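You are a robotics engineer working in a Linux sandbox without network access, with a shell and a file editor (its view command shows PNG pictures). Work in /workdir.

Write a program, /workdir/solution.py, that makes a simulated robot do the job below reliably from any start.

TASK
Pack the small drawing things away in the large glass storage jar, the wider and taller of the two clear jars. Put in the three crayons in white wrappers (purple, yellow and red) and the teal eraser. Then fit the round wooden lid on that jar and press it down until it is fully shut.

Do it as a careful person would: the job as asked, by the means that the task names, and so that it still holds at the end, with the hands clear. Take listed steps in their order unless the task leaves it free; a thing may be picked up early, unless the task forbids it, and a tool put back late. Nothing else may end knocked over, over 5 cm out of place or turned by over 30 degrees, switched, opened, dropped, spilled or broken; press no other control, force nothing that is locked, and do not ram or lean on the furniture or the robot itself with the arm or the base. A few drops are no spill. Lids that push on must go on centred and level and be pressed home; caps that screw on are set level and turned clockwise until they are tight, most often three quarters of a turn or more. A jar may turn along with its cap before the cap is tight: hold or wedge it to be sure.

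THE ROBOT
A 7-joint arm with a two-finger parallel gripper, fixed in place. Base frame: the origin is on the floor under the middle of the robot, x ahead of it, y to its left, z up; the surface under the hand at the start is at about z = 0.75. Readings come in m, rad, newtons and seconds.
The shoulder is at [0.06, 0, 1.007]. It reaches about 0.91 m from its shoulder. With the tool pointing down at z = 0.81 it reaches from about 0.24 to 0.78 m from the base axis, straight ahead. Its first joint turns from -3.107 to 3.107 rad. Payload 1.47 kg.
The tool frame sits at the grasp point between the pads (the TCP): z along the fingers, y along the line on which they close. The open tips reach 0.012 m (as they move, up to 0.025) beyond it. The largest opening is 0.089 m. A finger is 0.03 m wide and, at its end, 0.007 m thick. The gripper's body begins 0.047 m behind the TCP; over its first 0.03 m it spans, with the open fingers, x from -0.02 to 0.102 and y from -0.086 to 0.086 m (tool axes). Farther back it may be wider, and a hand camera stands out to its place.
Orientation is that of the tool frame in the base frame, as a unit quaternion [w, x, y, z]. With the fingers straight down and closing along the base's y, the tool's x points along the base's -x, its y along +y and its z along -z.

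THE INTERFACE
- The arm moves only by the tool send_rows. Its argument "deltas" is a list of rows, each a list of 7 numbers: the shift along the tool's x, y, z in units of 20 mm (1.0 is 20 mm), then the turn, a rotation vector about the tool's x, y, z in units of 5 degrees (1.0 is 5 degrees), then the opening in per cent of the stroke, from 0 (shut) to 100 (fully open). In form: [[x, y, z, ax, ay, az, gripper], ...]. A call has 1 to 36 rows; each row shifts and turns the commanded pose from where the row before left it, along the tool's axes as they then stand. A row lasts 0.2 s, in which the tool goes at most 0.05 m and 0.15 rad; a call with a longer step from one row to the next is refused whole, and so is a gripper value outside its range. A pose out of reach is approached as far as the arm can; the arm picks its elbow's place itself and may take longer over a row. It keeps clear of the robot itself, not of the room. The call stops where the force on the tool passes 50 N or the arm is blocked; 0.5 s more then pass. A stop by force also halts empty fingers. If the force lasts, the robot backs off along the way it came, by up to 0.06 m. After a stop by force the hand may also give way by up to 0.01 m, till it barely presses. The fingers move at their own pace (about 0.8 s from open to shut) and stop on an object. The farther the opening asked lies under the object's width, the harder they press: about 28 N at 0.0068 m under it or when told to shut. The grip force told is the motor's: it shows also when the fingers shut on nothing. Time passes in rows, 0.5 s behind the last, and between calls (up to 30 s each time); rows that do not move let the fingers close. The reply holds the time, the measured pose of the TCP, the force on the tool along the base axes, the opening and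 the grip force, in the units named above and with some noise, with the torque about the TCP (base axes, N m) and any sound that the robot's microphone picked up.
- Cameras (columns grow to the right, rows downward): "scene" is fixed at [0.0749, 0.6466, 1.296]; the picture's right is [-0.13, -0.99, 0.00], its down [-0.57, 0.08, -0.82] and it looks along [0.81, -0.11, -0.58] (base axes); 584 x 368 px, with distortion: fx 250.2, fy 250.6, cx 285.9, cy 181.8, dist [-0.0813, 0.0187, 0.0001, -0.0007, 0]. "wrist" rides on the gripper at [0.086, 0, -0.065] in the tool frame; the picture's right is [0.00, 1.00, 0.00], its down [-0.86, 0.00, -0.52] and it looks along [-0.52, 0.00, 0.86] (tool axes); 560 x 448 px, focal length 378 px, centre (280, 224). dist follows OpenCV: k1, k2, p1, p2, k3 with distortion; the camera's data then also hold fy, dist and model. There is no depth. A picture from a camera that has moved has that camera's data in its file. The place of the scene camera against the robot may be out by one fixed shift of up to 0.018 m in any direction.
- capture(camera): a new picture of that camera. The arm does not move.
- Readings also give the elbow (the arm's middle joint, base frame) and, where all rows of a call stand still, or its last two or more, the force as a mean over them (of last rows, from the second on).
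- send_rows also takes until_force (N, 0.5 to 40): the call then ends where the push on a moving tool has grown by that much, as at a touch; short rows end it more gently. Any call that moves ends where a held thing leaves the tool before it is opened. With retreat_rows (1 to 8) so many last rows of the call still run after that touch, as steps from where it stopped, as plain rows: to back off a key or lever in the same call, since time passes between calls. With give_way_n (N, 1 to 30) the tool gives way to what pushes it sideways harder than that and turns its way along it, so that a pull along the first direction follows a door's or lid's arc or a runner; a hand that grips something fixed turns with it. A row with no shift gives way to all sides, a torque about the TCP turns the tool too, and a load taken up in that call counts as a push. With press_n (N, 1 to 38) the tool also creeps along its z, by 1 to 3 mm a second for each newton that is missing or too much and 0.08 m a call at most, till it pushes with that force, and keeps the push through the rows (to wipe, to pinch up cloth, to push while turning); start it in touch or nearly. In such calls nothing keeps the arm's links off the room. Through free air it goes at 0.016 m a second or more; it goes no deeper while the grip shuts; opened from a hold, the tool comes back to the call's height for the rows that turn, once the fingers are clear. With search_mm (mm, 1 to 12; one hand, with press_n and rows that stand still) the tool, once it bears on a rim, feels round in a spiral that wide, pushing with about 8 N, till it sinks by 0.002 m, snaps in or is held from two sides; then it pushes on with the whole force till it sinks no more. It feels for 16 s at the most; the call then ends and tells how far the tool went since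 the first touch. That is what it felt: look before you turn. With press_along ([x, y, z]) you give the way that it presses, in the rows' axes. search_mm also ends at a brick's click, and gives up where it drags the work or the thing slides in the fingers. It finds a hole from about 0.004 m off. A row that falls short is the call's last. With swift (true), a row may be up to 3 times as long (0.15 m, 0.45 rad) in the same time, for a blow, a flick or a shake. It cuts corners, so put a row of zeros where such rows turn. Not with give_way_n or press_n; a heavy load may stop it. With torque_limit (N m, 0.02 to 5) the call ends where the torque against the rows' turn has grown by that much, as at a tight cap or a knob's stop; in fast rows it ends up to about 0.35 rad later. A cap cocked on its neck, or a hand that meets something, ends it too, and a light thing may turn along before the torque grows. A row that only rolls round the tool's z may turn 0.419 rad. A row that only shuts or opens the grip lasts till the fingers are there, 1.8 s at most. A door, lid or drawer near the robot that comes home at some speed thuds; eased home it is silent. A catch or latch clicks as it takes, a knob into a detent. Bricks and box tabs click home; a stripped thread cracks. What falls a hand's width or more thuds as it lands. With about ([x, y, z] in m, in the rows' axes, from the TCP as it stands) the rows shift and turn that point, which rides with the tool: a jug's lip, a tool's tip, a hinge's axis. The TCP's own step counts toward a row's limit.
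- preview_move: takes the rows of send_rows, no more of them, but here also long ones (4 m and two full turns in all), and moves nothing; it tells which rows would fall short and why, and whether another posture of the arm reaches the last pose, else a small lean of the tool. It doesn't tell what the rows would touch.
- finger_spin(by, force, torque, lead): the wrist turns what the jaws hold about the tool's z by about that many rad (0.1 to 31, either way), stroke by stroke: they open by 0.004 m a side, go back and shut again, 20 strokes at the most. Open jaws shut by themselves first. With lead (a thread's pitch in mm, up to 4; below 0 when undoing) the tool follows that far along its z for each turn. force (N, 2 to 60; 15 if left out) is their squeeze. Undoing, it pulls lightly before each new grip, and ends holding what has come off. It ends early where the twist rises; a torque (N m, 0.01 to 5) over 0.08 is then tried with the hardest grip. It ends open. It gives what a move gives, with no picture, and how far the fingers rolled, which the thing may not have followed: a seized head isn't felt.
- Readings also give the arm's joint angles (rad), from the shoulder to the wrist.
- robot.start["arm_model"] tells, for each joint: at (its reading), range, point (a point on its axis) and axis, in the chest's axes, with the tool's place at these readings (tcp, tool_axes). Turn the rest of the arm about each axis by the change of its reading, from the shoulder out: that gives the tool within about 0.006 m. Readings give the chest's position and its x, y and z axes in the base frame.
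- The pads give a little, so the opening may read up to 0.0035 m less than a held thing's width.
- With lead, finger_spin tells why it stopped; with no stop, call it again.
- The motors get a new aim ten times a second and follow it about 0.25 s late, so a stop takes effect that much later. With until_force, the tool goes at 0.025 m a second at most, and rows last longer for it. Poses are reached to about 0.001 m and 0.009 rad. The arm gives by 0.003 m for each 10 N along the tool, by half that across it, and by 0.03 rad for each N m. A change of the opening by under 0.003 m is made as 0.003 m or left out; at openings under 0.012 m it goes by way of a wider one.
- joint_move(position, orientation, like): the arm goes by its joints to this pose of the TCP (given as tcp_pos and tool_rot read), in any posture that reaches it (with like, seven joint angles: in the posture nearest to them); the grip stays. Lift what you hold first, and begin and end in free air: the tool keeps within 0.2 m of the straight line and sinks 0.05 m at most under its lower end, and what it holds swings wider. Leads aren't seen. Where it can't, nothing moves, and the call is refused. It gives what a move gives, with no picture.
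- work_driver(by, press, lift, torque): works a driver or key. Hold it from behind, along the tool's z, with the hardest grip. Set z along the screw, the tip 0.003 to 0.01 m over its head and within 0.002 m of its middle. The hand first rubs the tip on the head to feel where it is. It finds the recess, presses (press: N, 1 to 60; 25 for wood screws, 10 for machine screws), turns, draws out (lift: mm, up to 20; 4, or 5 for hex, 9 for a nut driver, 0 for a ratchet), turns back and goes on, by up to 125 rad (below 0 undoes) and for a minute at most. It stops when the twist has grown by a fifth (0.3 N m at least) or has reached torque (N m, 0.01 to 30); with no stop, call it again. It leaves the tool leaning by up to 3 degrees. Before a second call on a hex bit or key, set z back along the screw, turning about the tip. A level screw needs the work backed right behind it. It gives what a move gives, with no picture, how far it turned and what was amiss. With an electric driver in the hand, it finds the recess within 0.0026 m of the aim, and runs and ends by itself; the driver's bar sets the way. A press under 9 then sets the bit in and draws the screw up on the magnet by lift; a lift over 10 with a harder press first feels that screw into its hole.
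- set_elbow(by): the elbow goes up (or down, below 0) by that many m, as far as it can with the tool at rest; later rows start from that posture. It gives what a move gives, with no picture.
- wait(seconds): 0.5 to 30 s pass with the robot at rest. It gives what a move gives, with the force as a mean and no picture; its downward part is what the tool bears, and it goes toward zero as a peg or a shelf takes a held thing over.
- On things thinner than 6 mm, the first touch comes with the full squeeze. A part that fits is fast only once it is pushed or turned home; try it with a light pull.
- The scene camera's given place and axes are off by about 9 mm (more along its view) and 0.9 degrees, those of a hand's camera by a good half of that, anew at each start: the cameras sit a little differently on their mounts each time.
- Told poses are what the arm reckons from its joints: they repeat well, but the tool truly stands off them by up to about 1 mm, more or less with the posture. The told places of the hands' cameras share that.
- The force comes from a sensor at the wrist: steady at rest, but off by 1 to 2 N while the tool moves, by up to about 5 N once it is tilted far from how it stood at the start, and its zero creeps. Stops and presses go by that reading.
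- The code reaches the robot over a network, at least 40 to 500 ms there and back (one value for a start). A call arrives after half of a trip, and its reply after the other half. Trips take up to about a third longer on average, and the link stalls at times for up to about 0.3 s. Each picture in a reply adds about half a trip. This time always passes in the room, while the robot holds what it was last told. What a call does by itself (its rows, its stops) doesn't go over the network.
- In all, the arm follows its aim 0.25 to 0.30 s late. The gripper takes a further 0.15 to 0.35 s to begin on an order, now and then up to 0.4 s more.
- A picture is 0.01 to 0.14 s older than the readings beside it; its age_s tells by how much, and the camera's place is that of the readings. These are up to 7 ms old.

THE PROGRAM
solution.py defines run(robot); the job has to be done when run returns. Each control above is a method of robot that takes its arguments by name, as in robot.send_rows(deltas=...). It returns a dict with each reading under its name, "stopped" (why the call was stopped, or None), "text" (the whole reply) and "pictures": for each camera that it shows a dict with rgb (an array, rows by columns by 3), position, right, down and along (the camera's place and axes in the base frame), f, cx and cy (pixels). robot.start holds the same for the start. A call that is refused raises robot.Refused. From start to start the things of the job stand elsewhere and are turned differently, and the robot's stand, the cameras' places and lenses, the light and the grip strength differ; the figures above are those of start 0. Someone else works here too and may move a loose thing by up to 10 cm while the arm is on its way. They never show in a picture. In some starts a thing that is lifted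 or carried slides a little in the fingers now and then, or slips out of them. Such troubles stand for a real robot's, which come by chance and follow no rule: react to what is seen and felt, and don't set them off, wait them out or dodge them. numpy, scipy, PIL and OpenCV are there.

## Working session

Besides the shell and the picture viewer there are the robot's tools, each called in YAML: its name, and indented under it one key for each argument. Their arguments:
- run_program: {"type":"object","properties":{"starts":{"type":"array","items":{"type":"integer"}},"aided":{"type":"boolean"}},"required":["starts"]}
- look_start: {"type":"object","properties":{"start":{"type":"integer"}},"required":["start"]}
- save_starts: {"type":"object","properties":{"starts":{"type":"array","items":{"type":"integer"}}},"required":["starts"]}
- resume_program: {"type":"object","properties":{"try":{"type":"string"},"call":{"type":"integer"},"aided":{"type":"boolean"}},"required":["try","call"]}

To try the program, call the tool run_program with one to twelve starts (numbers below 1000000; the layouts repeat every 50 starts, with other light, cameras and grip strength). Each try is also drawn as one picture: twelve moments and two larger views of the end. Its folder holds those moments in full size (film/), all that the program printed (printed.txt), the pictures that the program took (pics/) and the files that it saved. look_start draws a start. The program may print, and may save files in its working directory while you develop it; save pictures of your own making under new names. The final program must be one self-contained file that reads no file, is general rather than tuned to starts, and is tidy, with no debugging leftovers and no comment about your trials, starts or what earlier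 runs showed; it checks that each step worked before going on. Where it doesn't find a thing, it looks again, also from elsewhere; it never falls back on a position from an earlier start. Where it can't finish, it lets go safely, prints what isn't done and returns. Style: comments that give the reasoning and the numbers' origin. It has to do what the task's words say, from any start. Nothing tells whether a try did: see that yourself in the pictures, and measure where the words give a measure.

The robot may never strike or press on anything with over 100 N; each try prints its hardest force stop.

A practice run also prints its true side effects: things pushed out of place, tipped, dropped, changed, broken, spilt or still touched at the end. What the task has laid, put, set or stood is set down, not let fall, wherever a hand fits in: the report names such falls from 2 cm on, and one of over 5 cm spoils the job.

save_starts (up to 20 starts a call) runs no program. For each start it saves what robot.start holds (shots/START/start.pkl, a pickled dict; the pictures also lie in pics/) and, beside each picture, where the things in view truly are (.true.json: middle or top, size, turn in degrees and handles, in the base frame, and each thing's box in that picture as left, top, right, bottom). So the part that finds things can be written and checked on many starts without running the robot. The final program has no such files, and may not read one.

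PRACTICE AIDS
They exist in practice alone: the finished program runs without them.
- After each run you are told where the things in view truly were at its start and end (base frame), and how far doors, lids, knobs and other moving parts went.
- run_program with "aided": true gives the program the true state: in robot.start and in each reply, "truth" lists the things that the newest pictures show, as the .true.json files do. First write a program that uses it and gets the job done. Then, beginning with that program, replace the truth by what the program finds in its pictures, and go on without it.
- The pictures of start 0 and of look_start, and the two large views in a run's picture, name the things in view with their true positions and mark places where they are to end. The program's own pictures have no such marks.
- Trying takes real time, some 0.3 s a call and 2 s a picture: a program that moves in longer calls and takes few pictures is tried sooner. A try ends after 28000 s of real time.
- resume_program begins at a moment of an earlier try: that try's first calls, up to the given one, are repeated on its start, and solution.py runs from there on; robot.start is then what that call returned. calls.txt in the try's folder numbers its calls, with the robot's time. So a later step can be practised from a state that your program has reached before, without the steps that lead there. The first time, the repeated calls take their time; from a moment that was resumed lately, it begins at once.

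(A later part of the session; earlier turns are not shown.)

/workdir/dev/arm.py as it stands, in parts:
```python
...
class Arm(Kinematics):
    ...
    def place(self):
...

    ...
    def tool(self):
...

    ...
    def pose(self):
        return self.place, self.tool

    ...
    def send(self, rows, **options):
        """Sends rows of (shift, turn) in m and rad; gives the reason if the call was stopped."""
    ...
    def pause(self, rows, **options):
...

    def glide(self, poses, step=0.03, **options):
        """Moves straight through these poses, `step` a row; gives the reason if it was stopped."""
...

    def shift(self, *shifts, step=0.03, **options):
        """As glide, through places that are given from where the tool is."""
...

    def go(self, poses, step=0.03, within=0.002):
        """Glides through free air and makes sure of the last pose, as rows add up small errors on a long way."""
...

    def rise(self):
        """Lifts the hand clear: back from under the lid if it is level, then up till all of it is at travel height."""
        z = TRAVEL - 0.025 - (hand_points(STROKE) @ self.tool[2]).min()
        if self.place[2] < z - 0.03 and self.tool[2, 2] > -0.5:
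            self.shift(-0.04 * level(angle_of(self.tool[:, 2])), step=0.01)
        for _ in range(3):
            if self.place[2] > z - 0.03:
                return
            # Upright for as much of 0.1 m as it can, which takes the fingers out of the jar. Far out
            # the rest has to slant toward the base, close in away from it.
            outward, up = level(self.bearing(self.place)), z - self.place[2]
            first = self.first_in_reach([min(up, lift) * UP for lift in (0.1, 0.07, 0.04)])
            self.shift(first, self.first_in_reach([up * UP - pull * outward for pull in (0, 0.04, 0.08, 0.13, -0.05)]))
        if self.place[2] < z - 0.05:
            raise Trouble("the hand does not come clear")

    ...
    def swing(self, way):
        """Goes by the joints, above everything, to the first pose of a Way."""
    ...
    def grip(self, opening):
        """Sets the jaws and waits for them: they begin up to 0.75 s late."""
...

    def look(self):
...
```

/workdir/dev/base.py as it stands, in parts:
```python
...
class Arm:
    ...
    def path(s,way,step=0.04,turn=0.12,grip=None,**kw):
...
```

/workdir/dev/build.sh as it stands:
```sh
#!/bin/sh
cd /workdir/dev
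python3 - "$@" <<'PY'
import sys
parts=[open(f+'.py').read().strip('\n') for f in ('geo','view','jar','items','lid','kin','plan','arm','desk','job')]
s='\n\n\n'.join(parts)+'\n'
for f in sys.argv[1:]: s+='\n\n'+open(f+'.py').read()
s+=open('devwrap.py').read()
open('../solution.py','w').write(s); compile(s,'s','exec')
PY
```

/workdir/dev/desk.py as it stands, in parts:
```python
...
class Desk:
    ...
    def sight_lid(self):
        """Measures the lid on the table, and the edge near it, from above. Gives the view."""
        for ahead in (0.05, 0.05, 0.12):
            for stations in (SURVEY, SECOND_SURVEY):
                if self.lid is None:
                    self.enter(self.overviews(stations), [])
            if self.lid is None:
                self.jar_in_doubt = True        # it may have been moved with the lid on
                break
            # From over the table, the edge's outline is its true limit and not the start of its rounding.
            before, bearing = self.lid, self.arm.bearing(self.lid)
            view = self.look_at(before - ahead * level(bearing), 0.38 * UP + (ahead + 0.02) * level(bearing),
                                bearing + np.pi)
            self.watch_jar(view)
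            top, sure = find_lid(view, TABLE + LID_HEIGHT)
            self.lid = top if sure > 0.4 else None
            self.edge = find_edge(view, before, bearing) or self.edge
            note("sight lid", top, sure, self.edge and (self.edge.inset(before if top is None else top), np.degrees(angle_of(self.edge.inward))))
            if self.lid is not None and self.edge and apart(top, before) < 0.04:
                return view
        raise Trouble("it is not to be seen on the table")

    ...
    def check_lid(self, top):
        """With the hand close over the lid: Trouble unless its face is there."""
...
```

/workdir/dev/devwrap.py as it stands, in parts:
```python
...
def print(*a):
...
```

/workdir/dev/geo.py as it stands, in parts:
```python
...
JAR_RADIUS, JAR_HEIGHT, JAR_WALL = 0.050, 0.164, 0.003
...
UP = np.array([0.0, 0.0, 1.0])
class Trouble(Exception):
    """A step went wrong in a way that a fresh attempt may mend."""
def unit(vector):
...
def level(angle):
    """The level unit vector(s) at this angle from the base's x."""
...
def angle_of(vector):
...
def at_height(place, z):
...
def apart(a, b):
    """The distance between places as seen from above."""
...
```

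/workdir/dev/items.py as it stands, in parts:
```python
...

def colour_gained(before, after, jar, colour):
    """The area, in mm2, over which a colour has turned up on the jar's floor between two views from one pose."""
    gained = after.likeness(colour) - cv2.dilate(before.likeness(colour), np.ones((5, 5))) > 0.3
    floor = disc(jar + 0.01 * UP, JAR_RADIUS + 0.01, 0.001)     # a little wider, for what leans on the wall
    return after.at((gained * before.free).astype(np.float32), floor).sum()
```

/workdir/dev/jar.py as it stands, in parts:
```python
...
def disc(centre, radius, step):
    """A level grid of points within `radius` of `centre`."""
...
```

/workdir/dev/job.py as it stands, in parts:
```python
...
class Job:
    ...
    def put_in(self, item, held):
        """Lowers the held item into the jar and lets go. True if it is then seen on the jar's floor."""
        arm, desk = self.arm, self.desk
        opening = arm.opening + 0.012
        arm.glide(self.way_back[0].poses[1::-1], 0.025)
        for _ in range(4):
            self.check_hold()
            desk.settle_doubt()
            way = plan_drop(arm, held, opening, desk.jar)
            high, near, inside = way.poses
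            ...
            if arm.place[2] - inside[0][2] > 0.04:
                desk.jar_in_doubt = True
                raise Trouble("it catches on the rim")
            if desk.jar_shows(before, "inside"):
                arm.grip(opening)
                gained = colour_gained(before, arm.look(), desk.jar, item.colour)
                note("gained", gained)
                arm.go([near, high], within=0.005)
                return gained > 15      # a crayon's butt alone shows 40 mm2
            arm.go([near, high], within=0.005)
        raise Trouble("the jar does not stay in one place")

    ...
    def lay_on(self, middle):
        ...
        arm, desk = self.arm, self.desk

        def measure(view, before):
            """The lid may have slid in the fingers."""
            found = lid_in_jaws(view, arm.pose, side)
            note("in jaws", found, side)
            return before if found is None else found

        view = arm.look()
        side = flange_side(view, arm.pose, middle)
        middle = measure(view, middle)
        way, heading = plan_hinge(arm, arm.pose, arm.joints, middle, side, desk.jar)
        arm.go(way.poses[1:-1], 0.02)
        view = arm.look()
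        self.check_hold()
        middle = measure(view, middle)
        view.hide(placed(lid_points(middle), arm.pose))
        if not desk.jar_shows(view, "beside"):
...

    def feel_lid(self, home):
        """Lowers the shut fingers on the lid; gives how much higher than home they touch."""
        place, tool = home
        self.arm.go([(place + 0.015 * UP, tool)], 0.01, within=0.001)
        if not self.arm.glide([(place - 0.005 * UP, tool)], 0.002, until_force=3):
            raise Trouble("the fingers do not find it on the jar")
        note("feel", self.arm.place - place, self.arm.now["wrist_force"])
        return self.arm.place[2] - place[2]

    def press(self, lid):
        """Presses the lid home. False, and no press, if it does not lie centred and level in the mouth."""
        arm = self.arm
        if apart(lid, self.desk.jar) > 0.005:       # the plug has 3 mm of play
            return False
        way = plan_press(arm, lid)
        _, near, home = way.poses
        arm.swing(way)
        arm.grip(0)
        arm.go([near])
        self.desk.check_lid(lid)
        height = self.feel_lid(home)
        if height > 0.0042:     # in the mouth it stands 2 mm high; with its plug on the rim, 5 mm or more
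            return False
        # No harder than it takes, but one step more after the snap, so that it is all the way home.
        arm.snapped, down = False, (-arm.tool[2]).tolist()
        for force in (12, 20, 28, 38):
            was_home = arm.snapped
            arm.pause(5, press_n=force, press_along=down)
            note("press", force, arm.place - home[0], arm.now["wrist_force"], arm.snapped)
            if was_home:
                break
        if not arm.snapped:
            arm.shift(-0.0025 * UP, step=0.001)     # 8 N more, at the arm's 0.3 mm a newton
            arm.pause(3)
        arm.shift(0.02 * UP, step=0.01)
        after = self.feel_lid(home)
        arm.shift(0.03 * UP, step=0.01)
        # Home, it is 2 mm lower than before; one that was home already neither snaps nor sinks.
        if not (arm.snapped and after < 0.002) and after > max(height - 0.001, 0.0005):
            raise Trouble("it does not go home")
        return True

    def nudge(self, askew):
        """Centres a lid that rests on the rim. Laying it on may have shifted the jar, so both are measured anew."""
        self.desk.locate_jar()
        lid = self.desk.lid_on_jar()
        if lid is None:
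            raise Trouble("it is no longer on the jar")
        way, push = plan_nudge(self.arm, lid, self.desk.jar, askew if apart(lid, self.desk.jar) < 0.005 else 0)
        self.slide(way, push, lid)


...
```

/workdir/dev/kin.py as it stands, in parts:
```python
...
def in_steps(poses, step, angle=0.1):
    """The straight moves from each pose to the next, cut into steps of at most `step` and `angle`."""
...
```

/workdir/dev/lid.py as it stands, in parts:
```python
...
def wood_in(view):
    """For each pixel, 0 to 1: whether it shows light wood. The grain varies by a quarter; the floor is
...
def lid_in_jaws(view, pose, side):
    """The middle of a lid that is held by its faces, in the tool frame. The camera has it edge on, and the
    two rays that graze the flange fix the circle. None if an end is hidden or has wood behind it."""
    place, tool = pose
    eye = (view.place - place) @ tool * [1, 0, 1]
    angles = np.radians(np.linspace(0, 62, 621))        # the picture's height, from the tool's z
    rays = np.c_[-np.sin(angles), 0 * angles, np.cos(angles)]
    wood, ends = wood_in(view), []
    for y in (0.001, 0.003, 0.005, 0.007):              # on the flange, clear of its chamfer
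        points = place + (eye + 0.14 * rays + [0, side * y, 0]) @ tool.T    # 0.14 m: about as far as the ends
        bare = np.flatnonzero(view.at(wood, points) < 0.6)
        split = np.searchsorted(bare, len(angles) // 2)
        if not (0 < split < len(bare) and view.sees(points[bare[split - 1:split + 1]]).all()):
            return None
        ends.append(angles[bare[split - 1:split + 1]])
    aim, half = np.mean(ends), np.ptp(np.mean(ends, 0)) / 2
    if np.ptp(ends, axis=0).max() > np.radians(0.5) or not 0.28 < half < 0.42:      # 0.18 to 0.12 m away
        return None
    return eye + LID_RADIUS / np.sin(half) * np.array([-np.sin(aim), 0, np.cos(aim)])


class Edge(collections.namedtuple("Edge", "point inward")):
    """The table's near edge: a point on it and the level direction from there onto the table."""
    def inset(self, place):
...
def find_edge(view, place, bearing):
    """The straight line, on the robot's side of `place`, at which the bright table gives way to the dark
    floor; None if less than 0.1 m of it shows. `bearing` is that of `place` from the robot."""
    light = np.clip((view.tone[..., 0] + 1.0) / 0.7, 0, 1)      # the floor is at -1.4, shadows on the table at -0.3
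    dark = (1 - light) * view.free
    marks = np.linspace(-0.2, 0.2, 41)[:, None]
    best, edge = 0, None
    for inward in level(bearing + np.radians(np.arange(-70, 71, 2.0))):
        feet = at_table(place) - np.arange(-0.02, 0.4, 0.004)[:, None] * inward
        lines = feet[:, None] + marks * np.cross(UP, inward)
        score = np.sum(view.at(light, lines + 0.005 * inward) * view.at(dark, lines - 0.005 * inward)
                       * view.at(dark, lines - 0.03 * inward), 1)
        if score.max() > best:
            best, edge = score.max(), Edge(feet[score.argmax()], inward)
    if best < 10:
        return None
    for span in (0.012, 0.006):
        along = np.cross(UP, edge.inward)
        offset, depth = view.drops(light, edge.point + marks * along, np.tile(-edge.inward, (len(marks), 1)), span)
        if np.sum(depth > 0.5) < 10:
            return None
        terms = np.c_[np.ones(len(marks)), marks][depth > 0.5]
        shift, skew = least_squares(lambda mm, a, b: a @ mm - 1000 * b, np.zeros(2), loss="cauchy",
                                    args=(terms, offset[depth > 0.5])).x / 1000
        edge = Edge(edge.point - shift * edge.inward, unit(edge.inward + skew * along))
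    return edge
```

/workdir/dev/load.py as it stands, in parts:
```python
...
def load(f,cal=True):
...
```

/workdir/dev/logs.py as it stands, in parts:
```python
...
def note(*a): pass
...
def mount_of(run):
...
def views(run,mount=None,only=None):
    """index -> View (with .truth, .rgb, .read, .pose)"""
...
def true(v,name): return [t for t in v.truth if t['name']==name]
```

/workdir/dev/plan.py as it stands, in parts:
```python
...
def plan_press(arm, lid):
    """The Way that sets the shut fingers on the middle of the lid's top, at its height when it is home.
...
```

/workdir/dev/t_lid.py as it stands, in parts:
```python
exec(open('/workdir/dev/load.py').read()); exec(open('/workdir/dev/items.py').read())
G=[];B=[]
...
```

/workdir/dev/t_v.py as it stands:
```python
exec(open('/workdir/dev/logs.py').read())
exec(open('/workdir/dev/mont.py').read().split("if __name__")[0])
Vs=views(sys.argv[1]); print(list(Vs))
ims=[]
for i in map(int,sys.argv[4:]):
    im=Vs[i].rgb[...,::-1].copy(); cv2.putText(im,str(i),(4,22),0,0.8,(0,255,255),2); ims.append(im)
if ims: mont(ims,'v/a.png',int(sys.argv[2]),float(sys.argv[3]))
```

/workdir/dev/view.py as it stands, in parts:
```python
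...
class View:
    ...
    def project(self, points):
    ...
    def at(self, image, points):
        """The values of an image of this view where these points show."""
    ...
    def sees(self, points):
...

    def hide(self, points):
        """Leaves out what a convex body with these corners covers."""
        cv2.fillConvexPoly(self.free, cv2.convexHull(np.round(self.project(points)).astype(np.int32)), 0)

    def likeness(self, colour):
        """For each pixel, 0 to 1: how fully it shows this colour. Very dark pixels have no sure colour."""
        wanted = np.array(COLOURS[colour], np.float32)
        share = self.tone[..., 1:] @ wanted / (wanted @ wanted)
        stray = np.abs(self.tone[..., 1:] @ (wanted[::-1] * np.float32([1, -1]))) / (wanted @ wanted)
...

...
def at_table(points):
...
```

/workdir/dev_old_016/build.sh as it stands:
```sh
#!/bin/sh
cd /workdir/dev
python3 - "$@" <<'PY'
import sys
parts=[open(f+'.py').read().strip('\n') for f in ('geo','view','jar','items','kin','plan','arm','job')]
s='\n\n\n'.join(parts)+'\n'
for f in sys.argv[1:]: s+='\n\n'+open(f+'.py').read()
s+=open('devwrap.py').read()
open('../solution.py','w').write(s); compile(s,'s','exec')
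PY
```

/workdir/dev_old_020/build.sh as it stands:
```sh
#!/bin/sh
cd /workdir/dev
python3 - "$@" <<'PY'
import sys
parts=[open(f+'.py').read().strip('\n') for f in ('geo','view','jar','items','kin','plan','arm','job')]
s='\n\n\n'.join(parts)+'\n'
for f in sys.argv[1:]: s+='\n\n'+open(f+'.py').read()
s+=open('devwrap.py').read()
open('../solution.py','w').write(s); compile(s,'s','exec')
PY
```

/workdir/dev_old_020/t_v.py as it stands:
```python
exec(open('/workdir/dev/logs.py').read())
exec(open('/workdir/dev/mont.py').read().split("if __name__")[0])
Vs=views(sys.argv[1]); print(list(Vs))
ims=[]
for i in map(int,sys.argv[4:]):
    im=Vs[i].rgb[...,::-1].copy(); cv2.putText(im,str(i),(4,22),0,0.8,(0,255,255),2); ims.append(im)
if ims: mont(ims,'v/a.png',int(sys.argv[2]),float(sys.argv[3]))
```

View /workdir/v/a.png

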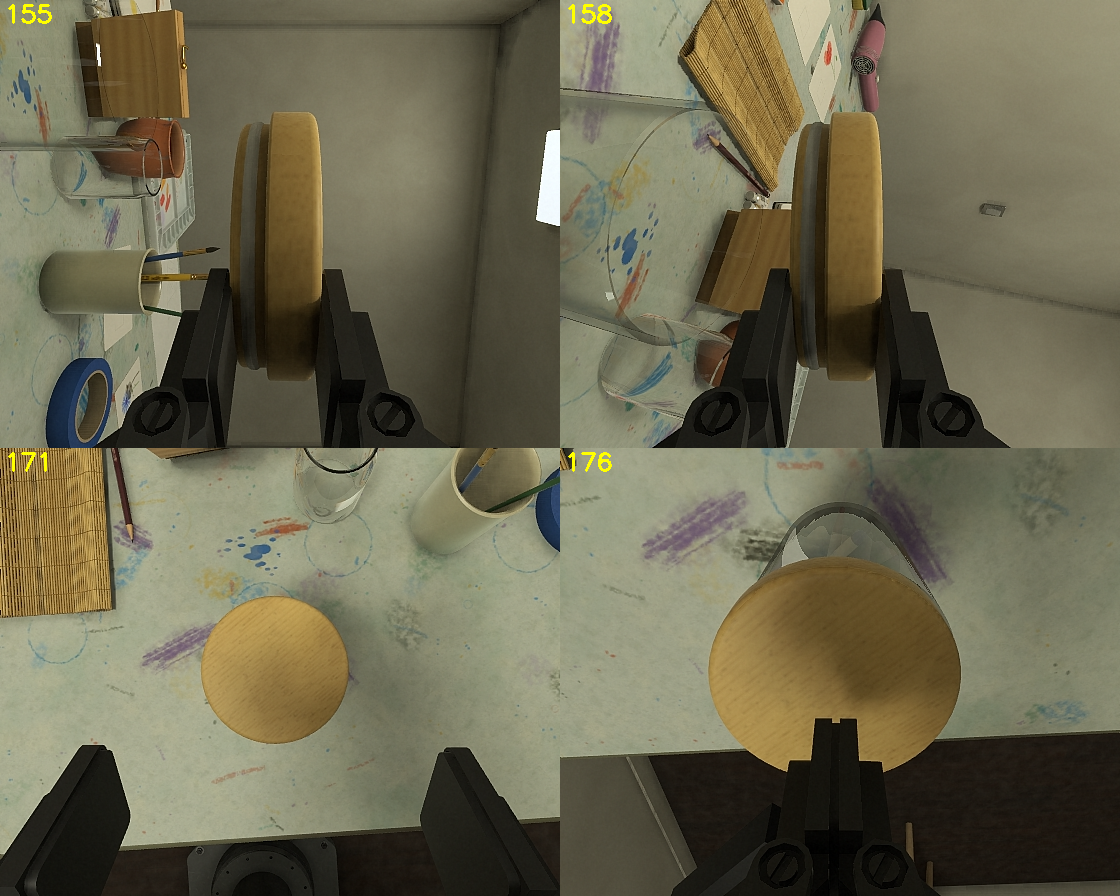

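```bash
cd /workdir; cat > dev/t_inj.py <<'E'
import sys; sys.path.insert(0,'/workdir/dev')
from logs import *
from PIL import Image
for run,idx in (("021_start15",(155,158)),("021_start0",(137,140))):
    V=views(run,only=idx)
    for i in idx:
        v=V[i]; place,tool=v.pose
        t=true(v,'lid')[0]; print(run,i,'true',(np.array(t['centre'])-place)@tool, lid_in_jaws(v,v.pose,1))
        eye = (v.place - place) @ tool * [1, 0, 1]
        angles = np.radians(np.linspace(0, 62, 621)); rays = np.c_[-np.sin(angles), 0 * angles, np.cos(angles)]
        wood=wood_in(v)
        for y in (0.001, 0.003, 0.005, 0.007):
            points = place + (eye + 0.14 * rays + [0, y, 0]) @ tool.T
            bare = np.flatnonzero(v.at(wood, points) < 0.6); split = np.searchsorted(bare, len(angles) // 2)
            print('  ',y,np.degrees(angles[bare[split - 1:split + 1]]),v.sees(points[bare[split - 1:split + 1]]), v.project(points[bare[split - 1:split + 1]]).ravel())
    im=np.hstack([v.rgb*(0.4+0.6*v.free[...,None]),np.dstack([wood*255]*3)]).astype(np.uint8)
    Image.fromarray(im).save(f'v/{run}.png')
E
python3 dev/t_inj.py
```

```text
021_start15 155 true [0.0009 0.0002 0.0581] None
   0.001 [14.5 45. ] [ True  True] [279.4898 111.1256 277.8835 317.6131]
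   0.003 [14.5 45.1] [ True  True] [285.13   111.1705 283.4518 318.3577]
   0.005 [14.5 44.5] [ True  True] [290.7701 111.2155 289.0318 314.199 ]
   0.007 [14.5 44.4] [ True  True] [296.4101 111.2605 294.5903 313.5436]
021_start15 158 true [0.0012 0.0007 0.0584] None
   0.001 [14.7 44.7] [ True  True] [279.6166 112.2615 278.2233 315.2197]
   0.003 [14.6 44.5] [ True  True] [285.2597 111.5815 283.7926 313.8614]
   0.005 [14.6 44.3] [ True  True] [290.8984 111.6195 289.3528 312.5053]
   0.007 [14.6 44.2] [ True  True] [296.5372 111.6575 294.9057 311.8477]
021_start0 137 true [0.0002 0.0005 0.053 ] None
   0.001 [14.1 47. ] [ True  True] [284.0921 106.2418 284.5929 329.7969]
   0.003 [14.1 47.1] [ True  True] [289.7525 106.2296 290.2161 330.4951]
   0.005 [14.1 46.7] [ True  True] [295.4128 106.2174 295.7961 327.6322]
   0.007 [14.1 46.6] [ True  True] [301.073  106.2051 301.3915 326.9071]
021_start0 140 true [0.0002 0.0001 0.0529] None
   0.001 [14. 48.] [ True  True] [284.6934 105.593  285.0774 337.0378]
   0.003 [14.  47.9] [ True  True] [290.3568 105.5832 290.7156 336.3083]
   0.005 [14. 47.] [ True  True] [296.0201 105.5734 296.271  329.8546]
   0.007 [14.  46.7] [ True  True] [301.6835 105.5636 301.8516 327.7096]
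```

View /workdir/v/021_start15.png

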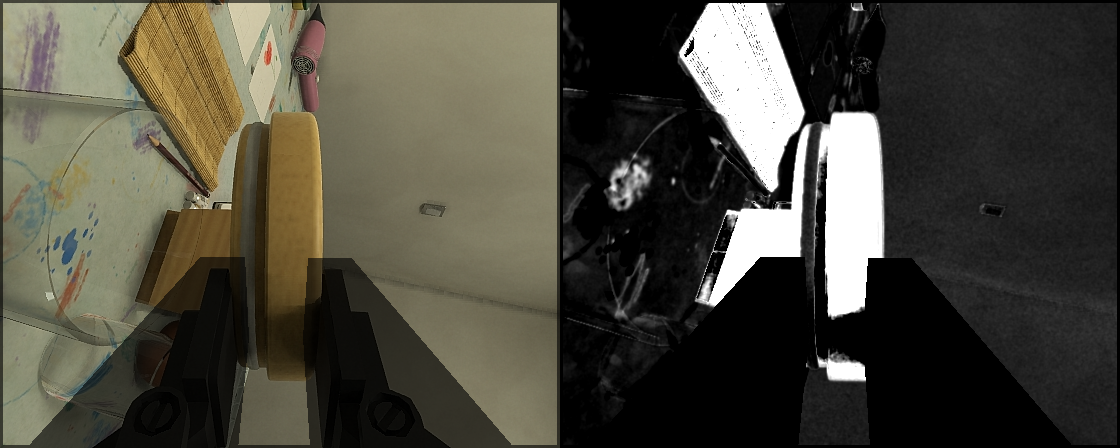

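```bash
cd /workdir; python3 - <<'E'
import re
s=open('dev/lid.py').read()
s=s.replace('''    wood, ends = wood_in(view), []
''','''    wood, ends = view.likeness("wood"), []              # by colour alone, as the fingers shade it deeply
''').replace("view.at(wood, points) < 0.6)","view.at(wood, points) < 0.45)")
open('dev/lid.py','w').write(s)
E
python3 dev/t_inj.py | grep true
cat > dev/t_edge.py <<'E'
import sys; sys.path.insert(0,'/workdir/dev')
from logs import *
from PIL import Image
Vv=np.array([1,1,0])/2**.5
ims=[]
for run,idx,e in (("021_start15",(131,146),0.435),("021_start0",(112,128),0.435)):
    V=views(run,only=idx)
    for i in idx:
        v=V[i]; t=np.array(true(v,'lid')[0]['centre']); 
        ed=find_edge(v,t,angle_of(t-[0.06,0,0])); print(run,i,'lid.V',t@Vv,'inset',ed.inset(t),'edge',t@Vv-ed.inset(t),'cam',v.place@Vv,v.place[2])
        foot=at_table(t)-ed.inset(t)*ed.inward+0.08*np.cross(UP,ed.inward)
        offs=np.arange(-0.012,0.0121,0.001)
        pts=foot+offs[:,None,None]*ed.inward+np.linspace(0,0.05,20)[None,:,None]*np.cross(UP,ed.inward)
        print(v.at(v.tone[...,0],pts).mean(1).round(2))
        u=v.project(foot).astype(int); ims.append(cv2.resize(v.rgb[u[1]-20:u[1]+20,u[0]-20:u[0]+20],None,fx=7,fy=7,interpolation=cv2.INTER_NEAREST))
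Image.fromarray(np.hstack(ims)).save('v/a.png')
E
python3 dev/t_edge.py
```

```text
021_start15 155 true [0.0009 0.0002 0.0581] [0.0006 0.     0.0585]
021_start15 158 true [0.0012 0.0007 0.0584] [0.0001 0.     0.058 ]
021_start0 137 true [0.0002 0.0005 0.053 ] [-0.0001  0.      0.0534]
021_start0 140 true [0.0002 0.0001 0.0529] [0.0003 0.     0.0526]
021_start15 131 lid.V 0.5395224740453358 inset 0.09944400916220042 edge 0.4400784648831354 cam 0.5577665211993923 1.1556519049458593
[-1.07 -1.08 -1.08 -1.09 -1.1  -1.12 -1.14 -1.12 -0.99 -0.84 -0.77 -0.72 -0.65 -0.43 -0.08  0.09  0.1   0.1   0.1   0.09  0.09  0.09  0.09  0.09  0.09]
021_start15 146 lid.V 0.4596194077712558 inset 0.019840684082403543 edge 0.4397787236888523 cam 0.477512207871024 1.1552661307041017
[-1.4  -1.4  -1.4  -1.41 -1.42 -1.44 -1.47 -1.35 -1.05 -0.86 -0.78 -0.71 -0.64 -0.54 -0.3  -0.04  0.04  0.04  0.03  0.03  0.03  0.02  0.01  0.01 -0.  ]
021_start0 112 lid.V 0.5402295808265223 inset 0.10126297848589032 edge 0.43896660234063195 cam 0.5536008258615124 1.154830335351309
[-1.01 -0.99 -0.97 -0.96 -0.96 -0.94 -0.95 -0.98 -0.96 -0.86 -0.77 -0.71 -0.63 -0.46 -0.18  0.04  0.11  0.11  0.11  0.11  0.11  0.11  0.11  0.11  0.11]
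021_start0 128 lid.V 0.4567909806465097 inset 0.017457440772986003 edge 0.4393335398735237 cam 0.47263697780147823 1.1553302659135645
[-1.42 -1.42 -1.42 -1.42 -1.43 -1.42 -1.29 -1.09 -0.94 -0.86 -0.78 -0.66 -0.5  -0.28 -0.07  0.03  0.04  0.04  0.04  0.04  0.04  0.03  0.03  0.03  0.03]
```

View /workdir/v/a.png

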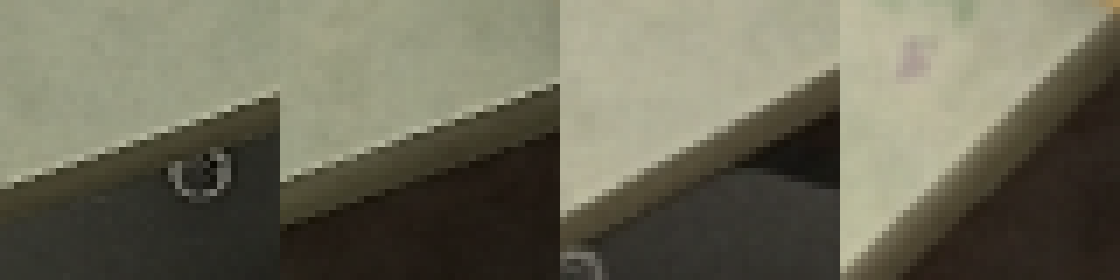

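```bash
cd /workdir; python3 - <<'E'
s=open('dev/lid.py').read()
s=s.replace('''        edge = Edge(edge.point - shift * edge.inward, unit(edge.inward + skew * along))
    return edge
''','''        edge = Edge(edge.point - shift * edge.inward, unit(edge.inward + skew * along))
    return Edge(edge.point - 0.0045 * edge.inward, edge.inward)     # its rounding, that wide, shows dark too
''')
open('dev/lid.py','w').write(s)
s=open('dev/desk.py').read()
s=s.replace("            # From over the table, the edge's outline is its true limit and not the start of its rounding.\n","            # The camera stands over the table, so that the table's side does not show.\n")
open('dev/desk.py','w').write(s)
E
cat > dev/mkres.py <<'E'
"""mkres.py RUN -> dev/res.py: resumed(robot, jaws) gives a Job with that run's calibration and jar."""
import sys; sys.path.insert(0,'/workdir/dev')
from logs import *
run=sys.argv[1]
L=pickle.load(open(f'/workdir/runs/{run}/log.pkl','rb')); st=L[0][2]
V=views(run,only=[0]); cast=V[0].camera.cast
jar=[l for l in open(f'/workdir/runs/{run}/notes.txt') if '] jar [' in l][-1]
jar=jar.split('] [')[1].split(']')[0].split()
keep={k:st[k] for k in ('arm_model','chest position','chest axes')}
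open('/workdir/dev/res.py','w').write(f'''
def resumed(robot, jaws):
    now = robot.start
    robot.start = {{**now, **{keep!r}}}
    job = Job(robot)
    job.arm.now, job.arm.jaws = now, jaws
    job.arm.camera.mount, job.arm.camera.cast = np.array({mount_of(run).tolist()}), np.array({cast.tolist()})
    job.desk.calibration_views = [None] * 6
    job.desk.jar, job.desk.jar_in_doubt = np.array({[float(x) for x in jar]}), False
    return job

def truth(arm, *names):
    return [(t["centre"], t["tilt"]) for n in names for t in arm.now.get("truth", []) if t["name"] == n]
''')
E
python3 dev/mkres.py 021_start15; cat > dev/x5.py <<'E'
def run(robot):
    job = resumed(robot, 0); arm = job.arm
    robot.capture(camera="wrist")
    down = (-arm.tool[2]).tolist()
    def show(tag): note(tag, arm.place, arm.now["wrist_force"], truth(arm, "lid", "glass storage jar"), arm.snapped)
    arm.pause(3, press_n=4, press_along=down); show("4N")
    for k in range(3):
        arm.shift(np.array([0.0003, -0.001, 0]), step=0.001, press_n=4, press_along=down); show("drag")
    arm.shift(0.01 * UP); show("up")
    arm.shift(-0.015 * UP, step=0.001, until_force=2); show("touch")
    for f in (8, 12, 16, 20, 24):
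        arm.pause(5, press_n=f, press_along=down); show(f)
    arm.shift(0.03 * UP); show("up")
E
dev/build.sh res x5
```

```text
(no output)
```

resume_program:
  try: "021_start15"
  call: 178
  aided: true

```text
start 15: the program ran to its end; ended at 304 s after 13 calls; force stops 0; side effects: none; picture: runs/022_start15/film.png
truly, at the start (base frame, m): crayon middle [0.431, 0.301, 0.754], turned -52.0 degrees; glass storage jar middle [0.504, 0.381, 0.832], turned 65.0 degrees; crayon middle [0.449, 0.524, 0.754], turned -172.0 degrees; eraser middle [0.245, 0.639, 0.756], turned 6.0 degrees; lid middle [0.537, 0.226, 0.763], turned 135.0 degrees; brass hook middle [0.6, 0.568, 0.899], turned to 80.0 degrees (shut 0.0, open 80.0); blue paintbrush middle [0.73, 0.366, 0.852], turned -5.0 degrees
truly, at the end (base frame, m): crayon middle [0.507, 0.395, 0.774], turned -3.0 degrees; glass storage jar middle [0.505, 0.382, 0.832], turned 65.0 degrees; crayon middle [0.502, 0.377, 0.759], turned 161.0 degrees; crayon middle [0.501, 0.39, 0.764], turned 28.0 degrees; eraser middle [0.512, 0.376, 0.768], turned 36.0 degrees; lid middle [0.505, 0.382, 0.917], turned 171.0 degrees; wooden paint box lid middle [0.627, 0.577, 0.837], turned to 112.0 degrees (shut 0.0, open 112.0); glass jar middle [0.697, 0.477, 0.802], turned 135.0 degrees; yellow paintbrush middle [0.78, 0.37, 0.852], turned 115.0 degrees; brush pot middle [0.757, 0.354, 0.805], turned 135.0 degrees; bamboo slats middle [0.515, 0.658, 0.763], turned to 100.2 degrees (shut 100.0, open 0.0); bamboo slats middle [0.505, 0.667, 0.762], turned to 47.8 degrees (shut 48.0, open 0.0); bamboo slats middle [0.494, 0.678, 0.756], turned to -8.8 degrees (shut -9.0, open 0.0); bamboo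 slats middle [0.482, 0.69, 0.754], turned to -17.0 degrees (shut -17.0, open 0.0); wooden paint box middle [0.69, 0.655, 0.765], turned 141.0 degrees; bamboo slats middle [0.47, 0.702, 0.754], turned to 0.0 degrees (shut 30.0, open 0.0)
truly, parts that move: brass hook turns from 0 (shut) to 80 (open) degrees: 80 at the start, 80 to 80 on the way, 80 at the end; wooden paint box lid turns from 0 (shut) to 112 (open) degrees: 112 at the start, 112 to 112 on the way, 112 at the end; bamboo slats turns from 100 (shut) to 0 (open) degrees: 100.2 at the start, 100.2 to 100.2 on the way, 100.2 at the end; bamboo slats turns from 48 (shut) to 0 (open) degrees: 47.8 at the start, 47.8 to 47.8 on the way, 47.8 at the end; bamboo slats turns from 58 (shut) to 0 (open) degrees: 57.9 at the start, 57.9 to 57.9 on the way, 57.9 at the end; bamboo slats turns from 30 (shut) to 0 (open) degrees: -0 at the start, -0 to -0 on the way, -0 at the end; bamboo slats turns from -9 (shut) to 0 (open) degrees: -8.8 at the start, -8.8 to -8.8 on the way, -8.8 at the end; bamboo slats turns from 30 (shut) to 0 (open) degrees: 2.3 at the start, 2.3 to 2.3 on the way, 2.3 at the end
```

```bash
cd /workdir; cat runs/022*/notes.txt
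```

```text
[3] 4N [0.5053 0.3843 0.9557] [-0.6, -0.9, 3.4] [([0.504, 0.384, 0.918], 0), ([0.504, 0.381, 0.832], 0)] False
[4] drag [0.5052 0.384  0.9557] [0.0, 0.4, 2.8] [([0.504, 0.384, 0.918], 0), ([0.504, 0.381, 0.832], 0)] False
[5] drag [0.5057 0.3836 0.9557] [-1.0, 0.4, 4.1] [([0.505, 0.383, 0.918], 0), ([0.504, 0.381, 0.832], 0)] False
[6] drag [0.5064 0.3824 0.9559] [-0.6, 0.9, 4.4] [([0.505, 0.381, 0.918], 0), ([0.504, 0.381, 0.832], 0)] False
[7] up [0.5056 0.3812 0.9627] [-0.2, -0.2, -0.2] [([0.504, 0.381, 0.918], 0), ([0.504, 0.381, 0.832], 0)] False
[8]    stopped: stopped in row 11: the force on the tool changed by as much as was asked; the commanded po
[8] touch [0.5059 0.3812 0.9556] [0.1, 0.2, 0.8] [([0.504, 0.381, 0.918], 0), ([0.504, 0.381, 0.832], 0)] False
[9] 8 [0.5064 0.3817 0.9554] [-1.5, -0.4, 8.4] [([0.505, 0.382, 0.918], 0), ([0.504, 0.381, 0.832], 0)] False
[10]     heard: snap
[10] 12 [0.5062 0.3817 0.9546] [-3.1, -1.5, 11.4] [([0.504, 0.381, 0.917], 0), ([0.504, 0.381, 0.832], 0)] True
[11] 16 [0.5062 0.3817 0.9546] [-4.0, -2.4, 16.6] [([0.505, 0.381, 0.917], 0), ([0.504, 0.381, 0.832], 0)] True
[12] 20 [0.5064 0.3818 0.9546] [-5.2, -3.8, 20.4] [([0.505, 0.382, 0.917], 0), ([0.505, 0.382, 0.832], 0)] True
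[13] 24 [0.5066 0.382  0.9546] [-6.4, -4.9, 24.9] [([0.505, 0.382, 0.917], 0), ([0.505, 0.382, 0.832], 0)] True
[14] up [0.5056 0.3812 0.9665] [-0.1, -0.1, -0.4] [([0.505, 0.382, 0.917], 0), ([0.505, 0.382, 0.832], 0)] True
```

```bash
cd /workdir; python3 dev/t_v.py 021_start15 2 1 33 36 77 80
```

```text
[0, 3, 6, 9, 12, 15, 18, 22, 30, 33, 36, 41, 44, 47, 50, 53, 56, 59, 62, 66, 74, 77, 80, 85, 89, 97, 100, 103, 108, 112, 120, 123, 126, 131, 137, 146, 155, 158, 171, 176]
```

View /workdir/v/a.png

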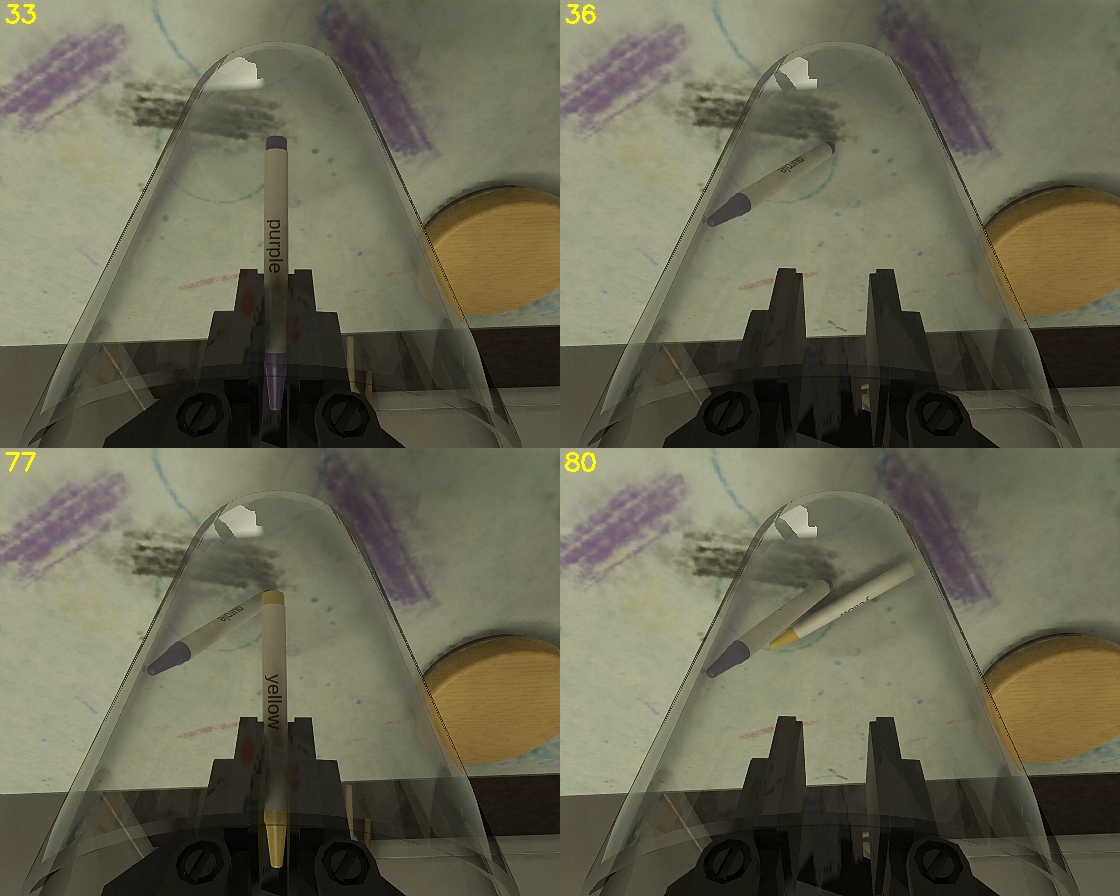

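```bash
cd /workdir; python3 - <<'E'
s=open('dev/items.py').read()
a=s.index('def colour_gained')
s=s[:a]+'''def colour_gained(before, after, jar, colour):
    """In how many pixels a colour has turned up in the jar, up to a crayon's length over its floor,
    between two views from one pose."""
    gained = after.likeness(colour) - cv2.dilate(before.likeness(colour), np.ones((5, 5))) > 0.3
    floor = disc(jar, JAR_RADIUS, 0.005)
    return np.sum(gained * before.free * after.cover(np.r_[floor, floor + 0.1 * UP]))
'''
open('dev/items.py','w').write(s)

s=open('dev/view.py').read()
a=s.index('    def hide(self'); b=s.index('    def likeness')
s=s[:a]+'''    def cover(self, points):
        """For each pixel, whether a convex body with these corners covers it."""
        hull = cv2.convexHull(np.round(self.project(points)).astype(np.int32))
        return cv2.fillConvexPoly(np.zeros_like(self.free), hull, 1) > 0

    def hide(self, points):
        self.free[self.cover(points)] = 0

'''+s[b:]
open('dev/view.py','w').write(s)

s=open('dev/job.py').read()
s=s.replace("return gained > 15      # a crayon's butt alone shows 40 mm2","return gained > 30      # a crayon's butt alone covers some 90 pixels")
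s=s.replace("True if it is then seen on the jar's floor.","True if it is then seen in there.")
a=s.index('    def feel_lid'); b=s.index('    def nudge')
s=s[:a]+'''    def feel_lid(self, home):
        """Lowers the shut fingers on the lid; gives how much higher than home they touch."""
        place, tool = home
        self.arm.go([(place + 0.012 * UP, tool)], 0.01, within=0.001)
        # At 5 mm a second the arm's lag adds only 5 N to the touch, too little to seat a lid that is off centre.
        if not self.arm.glide([(place - 0.005 * UP, tool)], 0.001, until_force=2):
            raise Trouble("the fingers do not find it on the jar")
        note("feel", self.arm.place - place, self.arm.now["wrist_force"])
        return self.arm.place[2] - place[2]

    def press(self, lid):
        """Presses the lid home. False, and no press, if it does not lie level in the mouth."""
        arm, jar = self.arm, self.desk.jar
        if apart(lid, jar) > 0.005:     # the plug has 3 mm of play
            return False
        way = plan_press(arm, lid)
        _, near, home = way.poses
        arm.swing(way)
        arm.grip(0)
        arm.go([near])
        self.desk.check_lid(lid)
        if self.feel_lid(home) > 0.0042:    # in the mouth it stands 2 mm high; with its plug on the rim, 5 mm or more
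            return False

        # It only snaps in when it is centred. The pads hold on it better than it does on the glass,
        # so a light touch draws it there.
        centred = arm.place + jar - at_table(lid)
        for _ in range(3):
            if apart(arm.place, centred) > 0.0005 and not arm.snapped:
                arm.bear(4, [centred])
        # No harder than it takes, but one step more after the snap, so that it is all the way home.
        for force in (12, 20, 28, 38):
            was_home = arm.snapped
            arm.bear(force, [centred])
            note("press", force, arm.place - home[0], arm.place - centred, arm.now["wrist_force"], arm.snapped)
            if was_home:
                break
        if not arm.snapped:     # the jar may stand a little off its measured place
            arm.bear(20, [*(centred + 0.0025 * level(np.arange(0, 7.0))), centred])
        arm.shift(0.02 * UP, step=0.01)
        height = self.feel_lid(home)
        arm.shift(0.03 * UP, step=0.01)
        if not arm.snapped or height > 0.002:
            self.desk.jar_in_doubt = True
            raise Trouble("it does not snap home")
        return True

'''+s[b:]
s=s.replace('''        view = arm.look()
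        side = flange_side''','''        arm.snapped = False
        view = arm.look()
        side = flange_side''')
open('dev/job.py','w').write(s)

s=open('dev/arm.py').read()
s=s.replace('''    def rise(self):''','''    def bear(self, force, places):
        """Presses straight down with this force while the TCP moves level through these places, 1 mm a row.
        The arm gives sideways as it bears down, so even a press on the spot needs its place."""
        path = in_steps([self.pose] + [(at_height(place, self.place[2]), self.tool) for place in places], 0.001)
        shifts = np.r_[np.diff([place for place, _ in path], axis=0) @ self.tool, np.zeros((4, 3))]
        self.send(np.c_[shifts, 0 * shifts], press_n=force, press_along=(-self.tool[2]).tolist())

    def rise(self):''')
open('dev/arm.py','w').write(s)
E
grep -n "def shut" -A22 dev/job.py
```

```text
141:    def shut(self):
142-        """Works the lid from wherever it is found, one step for each look, until it is home."""
143-        desk, pushes, nudges = self.desk, [], 0
144-        for _ in range(20):
145-            try:
146-                desk.settle_doubt()
147-                lid = desk.lid_on_jar() if desk.lid is None else None
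148-                if lid is None:
149-                    self.bring_lid(pushes)
150-                elif self.press(lid):
151-                    return True
152-                else:
153-                    # Where its offset is too small to tell the way, the next nudge comes from another side.
154-                    self.nudge(2.1 * nudges)
155-                    nudges += 1
156-            except Trouble as trouble:
157-                self.recover("lid", trouble)
158-        return False
159-
160-    def bring_lid(self, pushes):
161-        """Takes the lid to the jar if it can be pinched where it lies, or else pushes it toward the edge."""
162-        arm, desk = self.arm, self.desk
163-        view = desk.sight_lid()
```

```bash
cd /workdir; dev/build.sh; cat > dev/brief.sh <<'E'
#!/bin/sh
# brief.sh RUNPREFIX: the unusual lines of each run's notes
cd /workdir/runs
for d in $1*; do echo "== $d"; grep -v -E "\] (cal|enter|plan|grasp|sight (purple|yellow|red|teal)|down|lower|lid face|jar watch|jar match (over|inside)|gained [0-9]{2,}|grip 0.0(07|08|2)|flange)|changed by as much" $d/notes.txt | cut -c1-170; done
E
chmod +x dev/brief.sh
```

```text
(no output)
```

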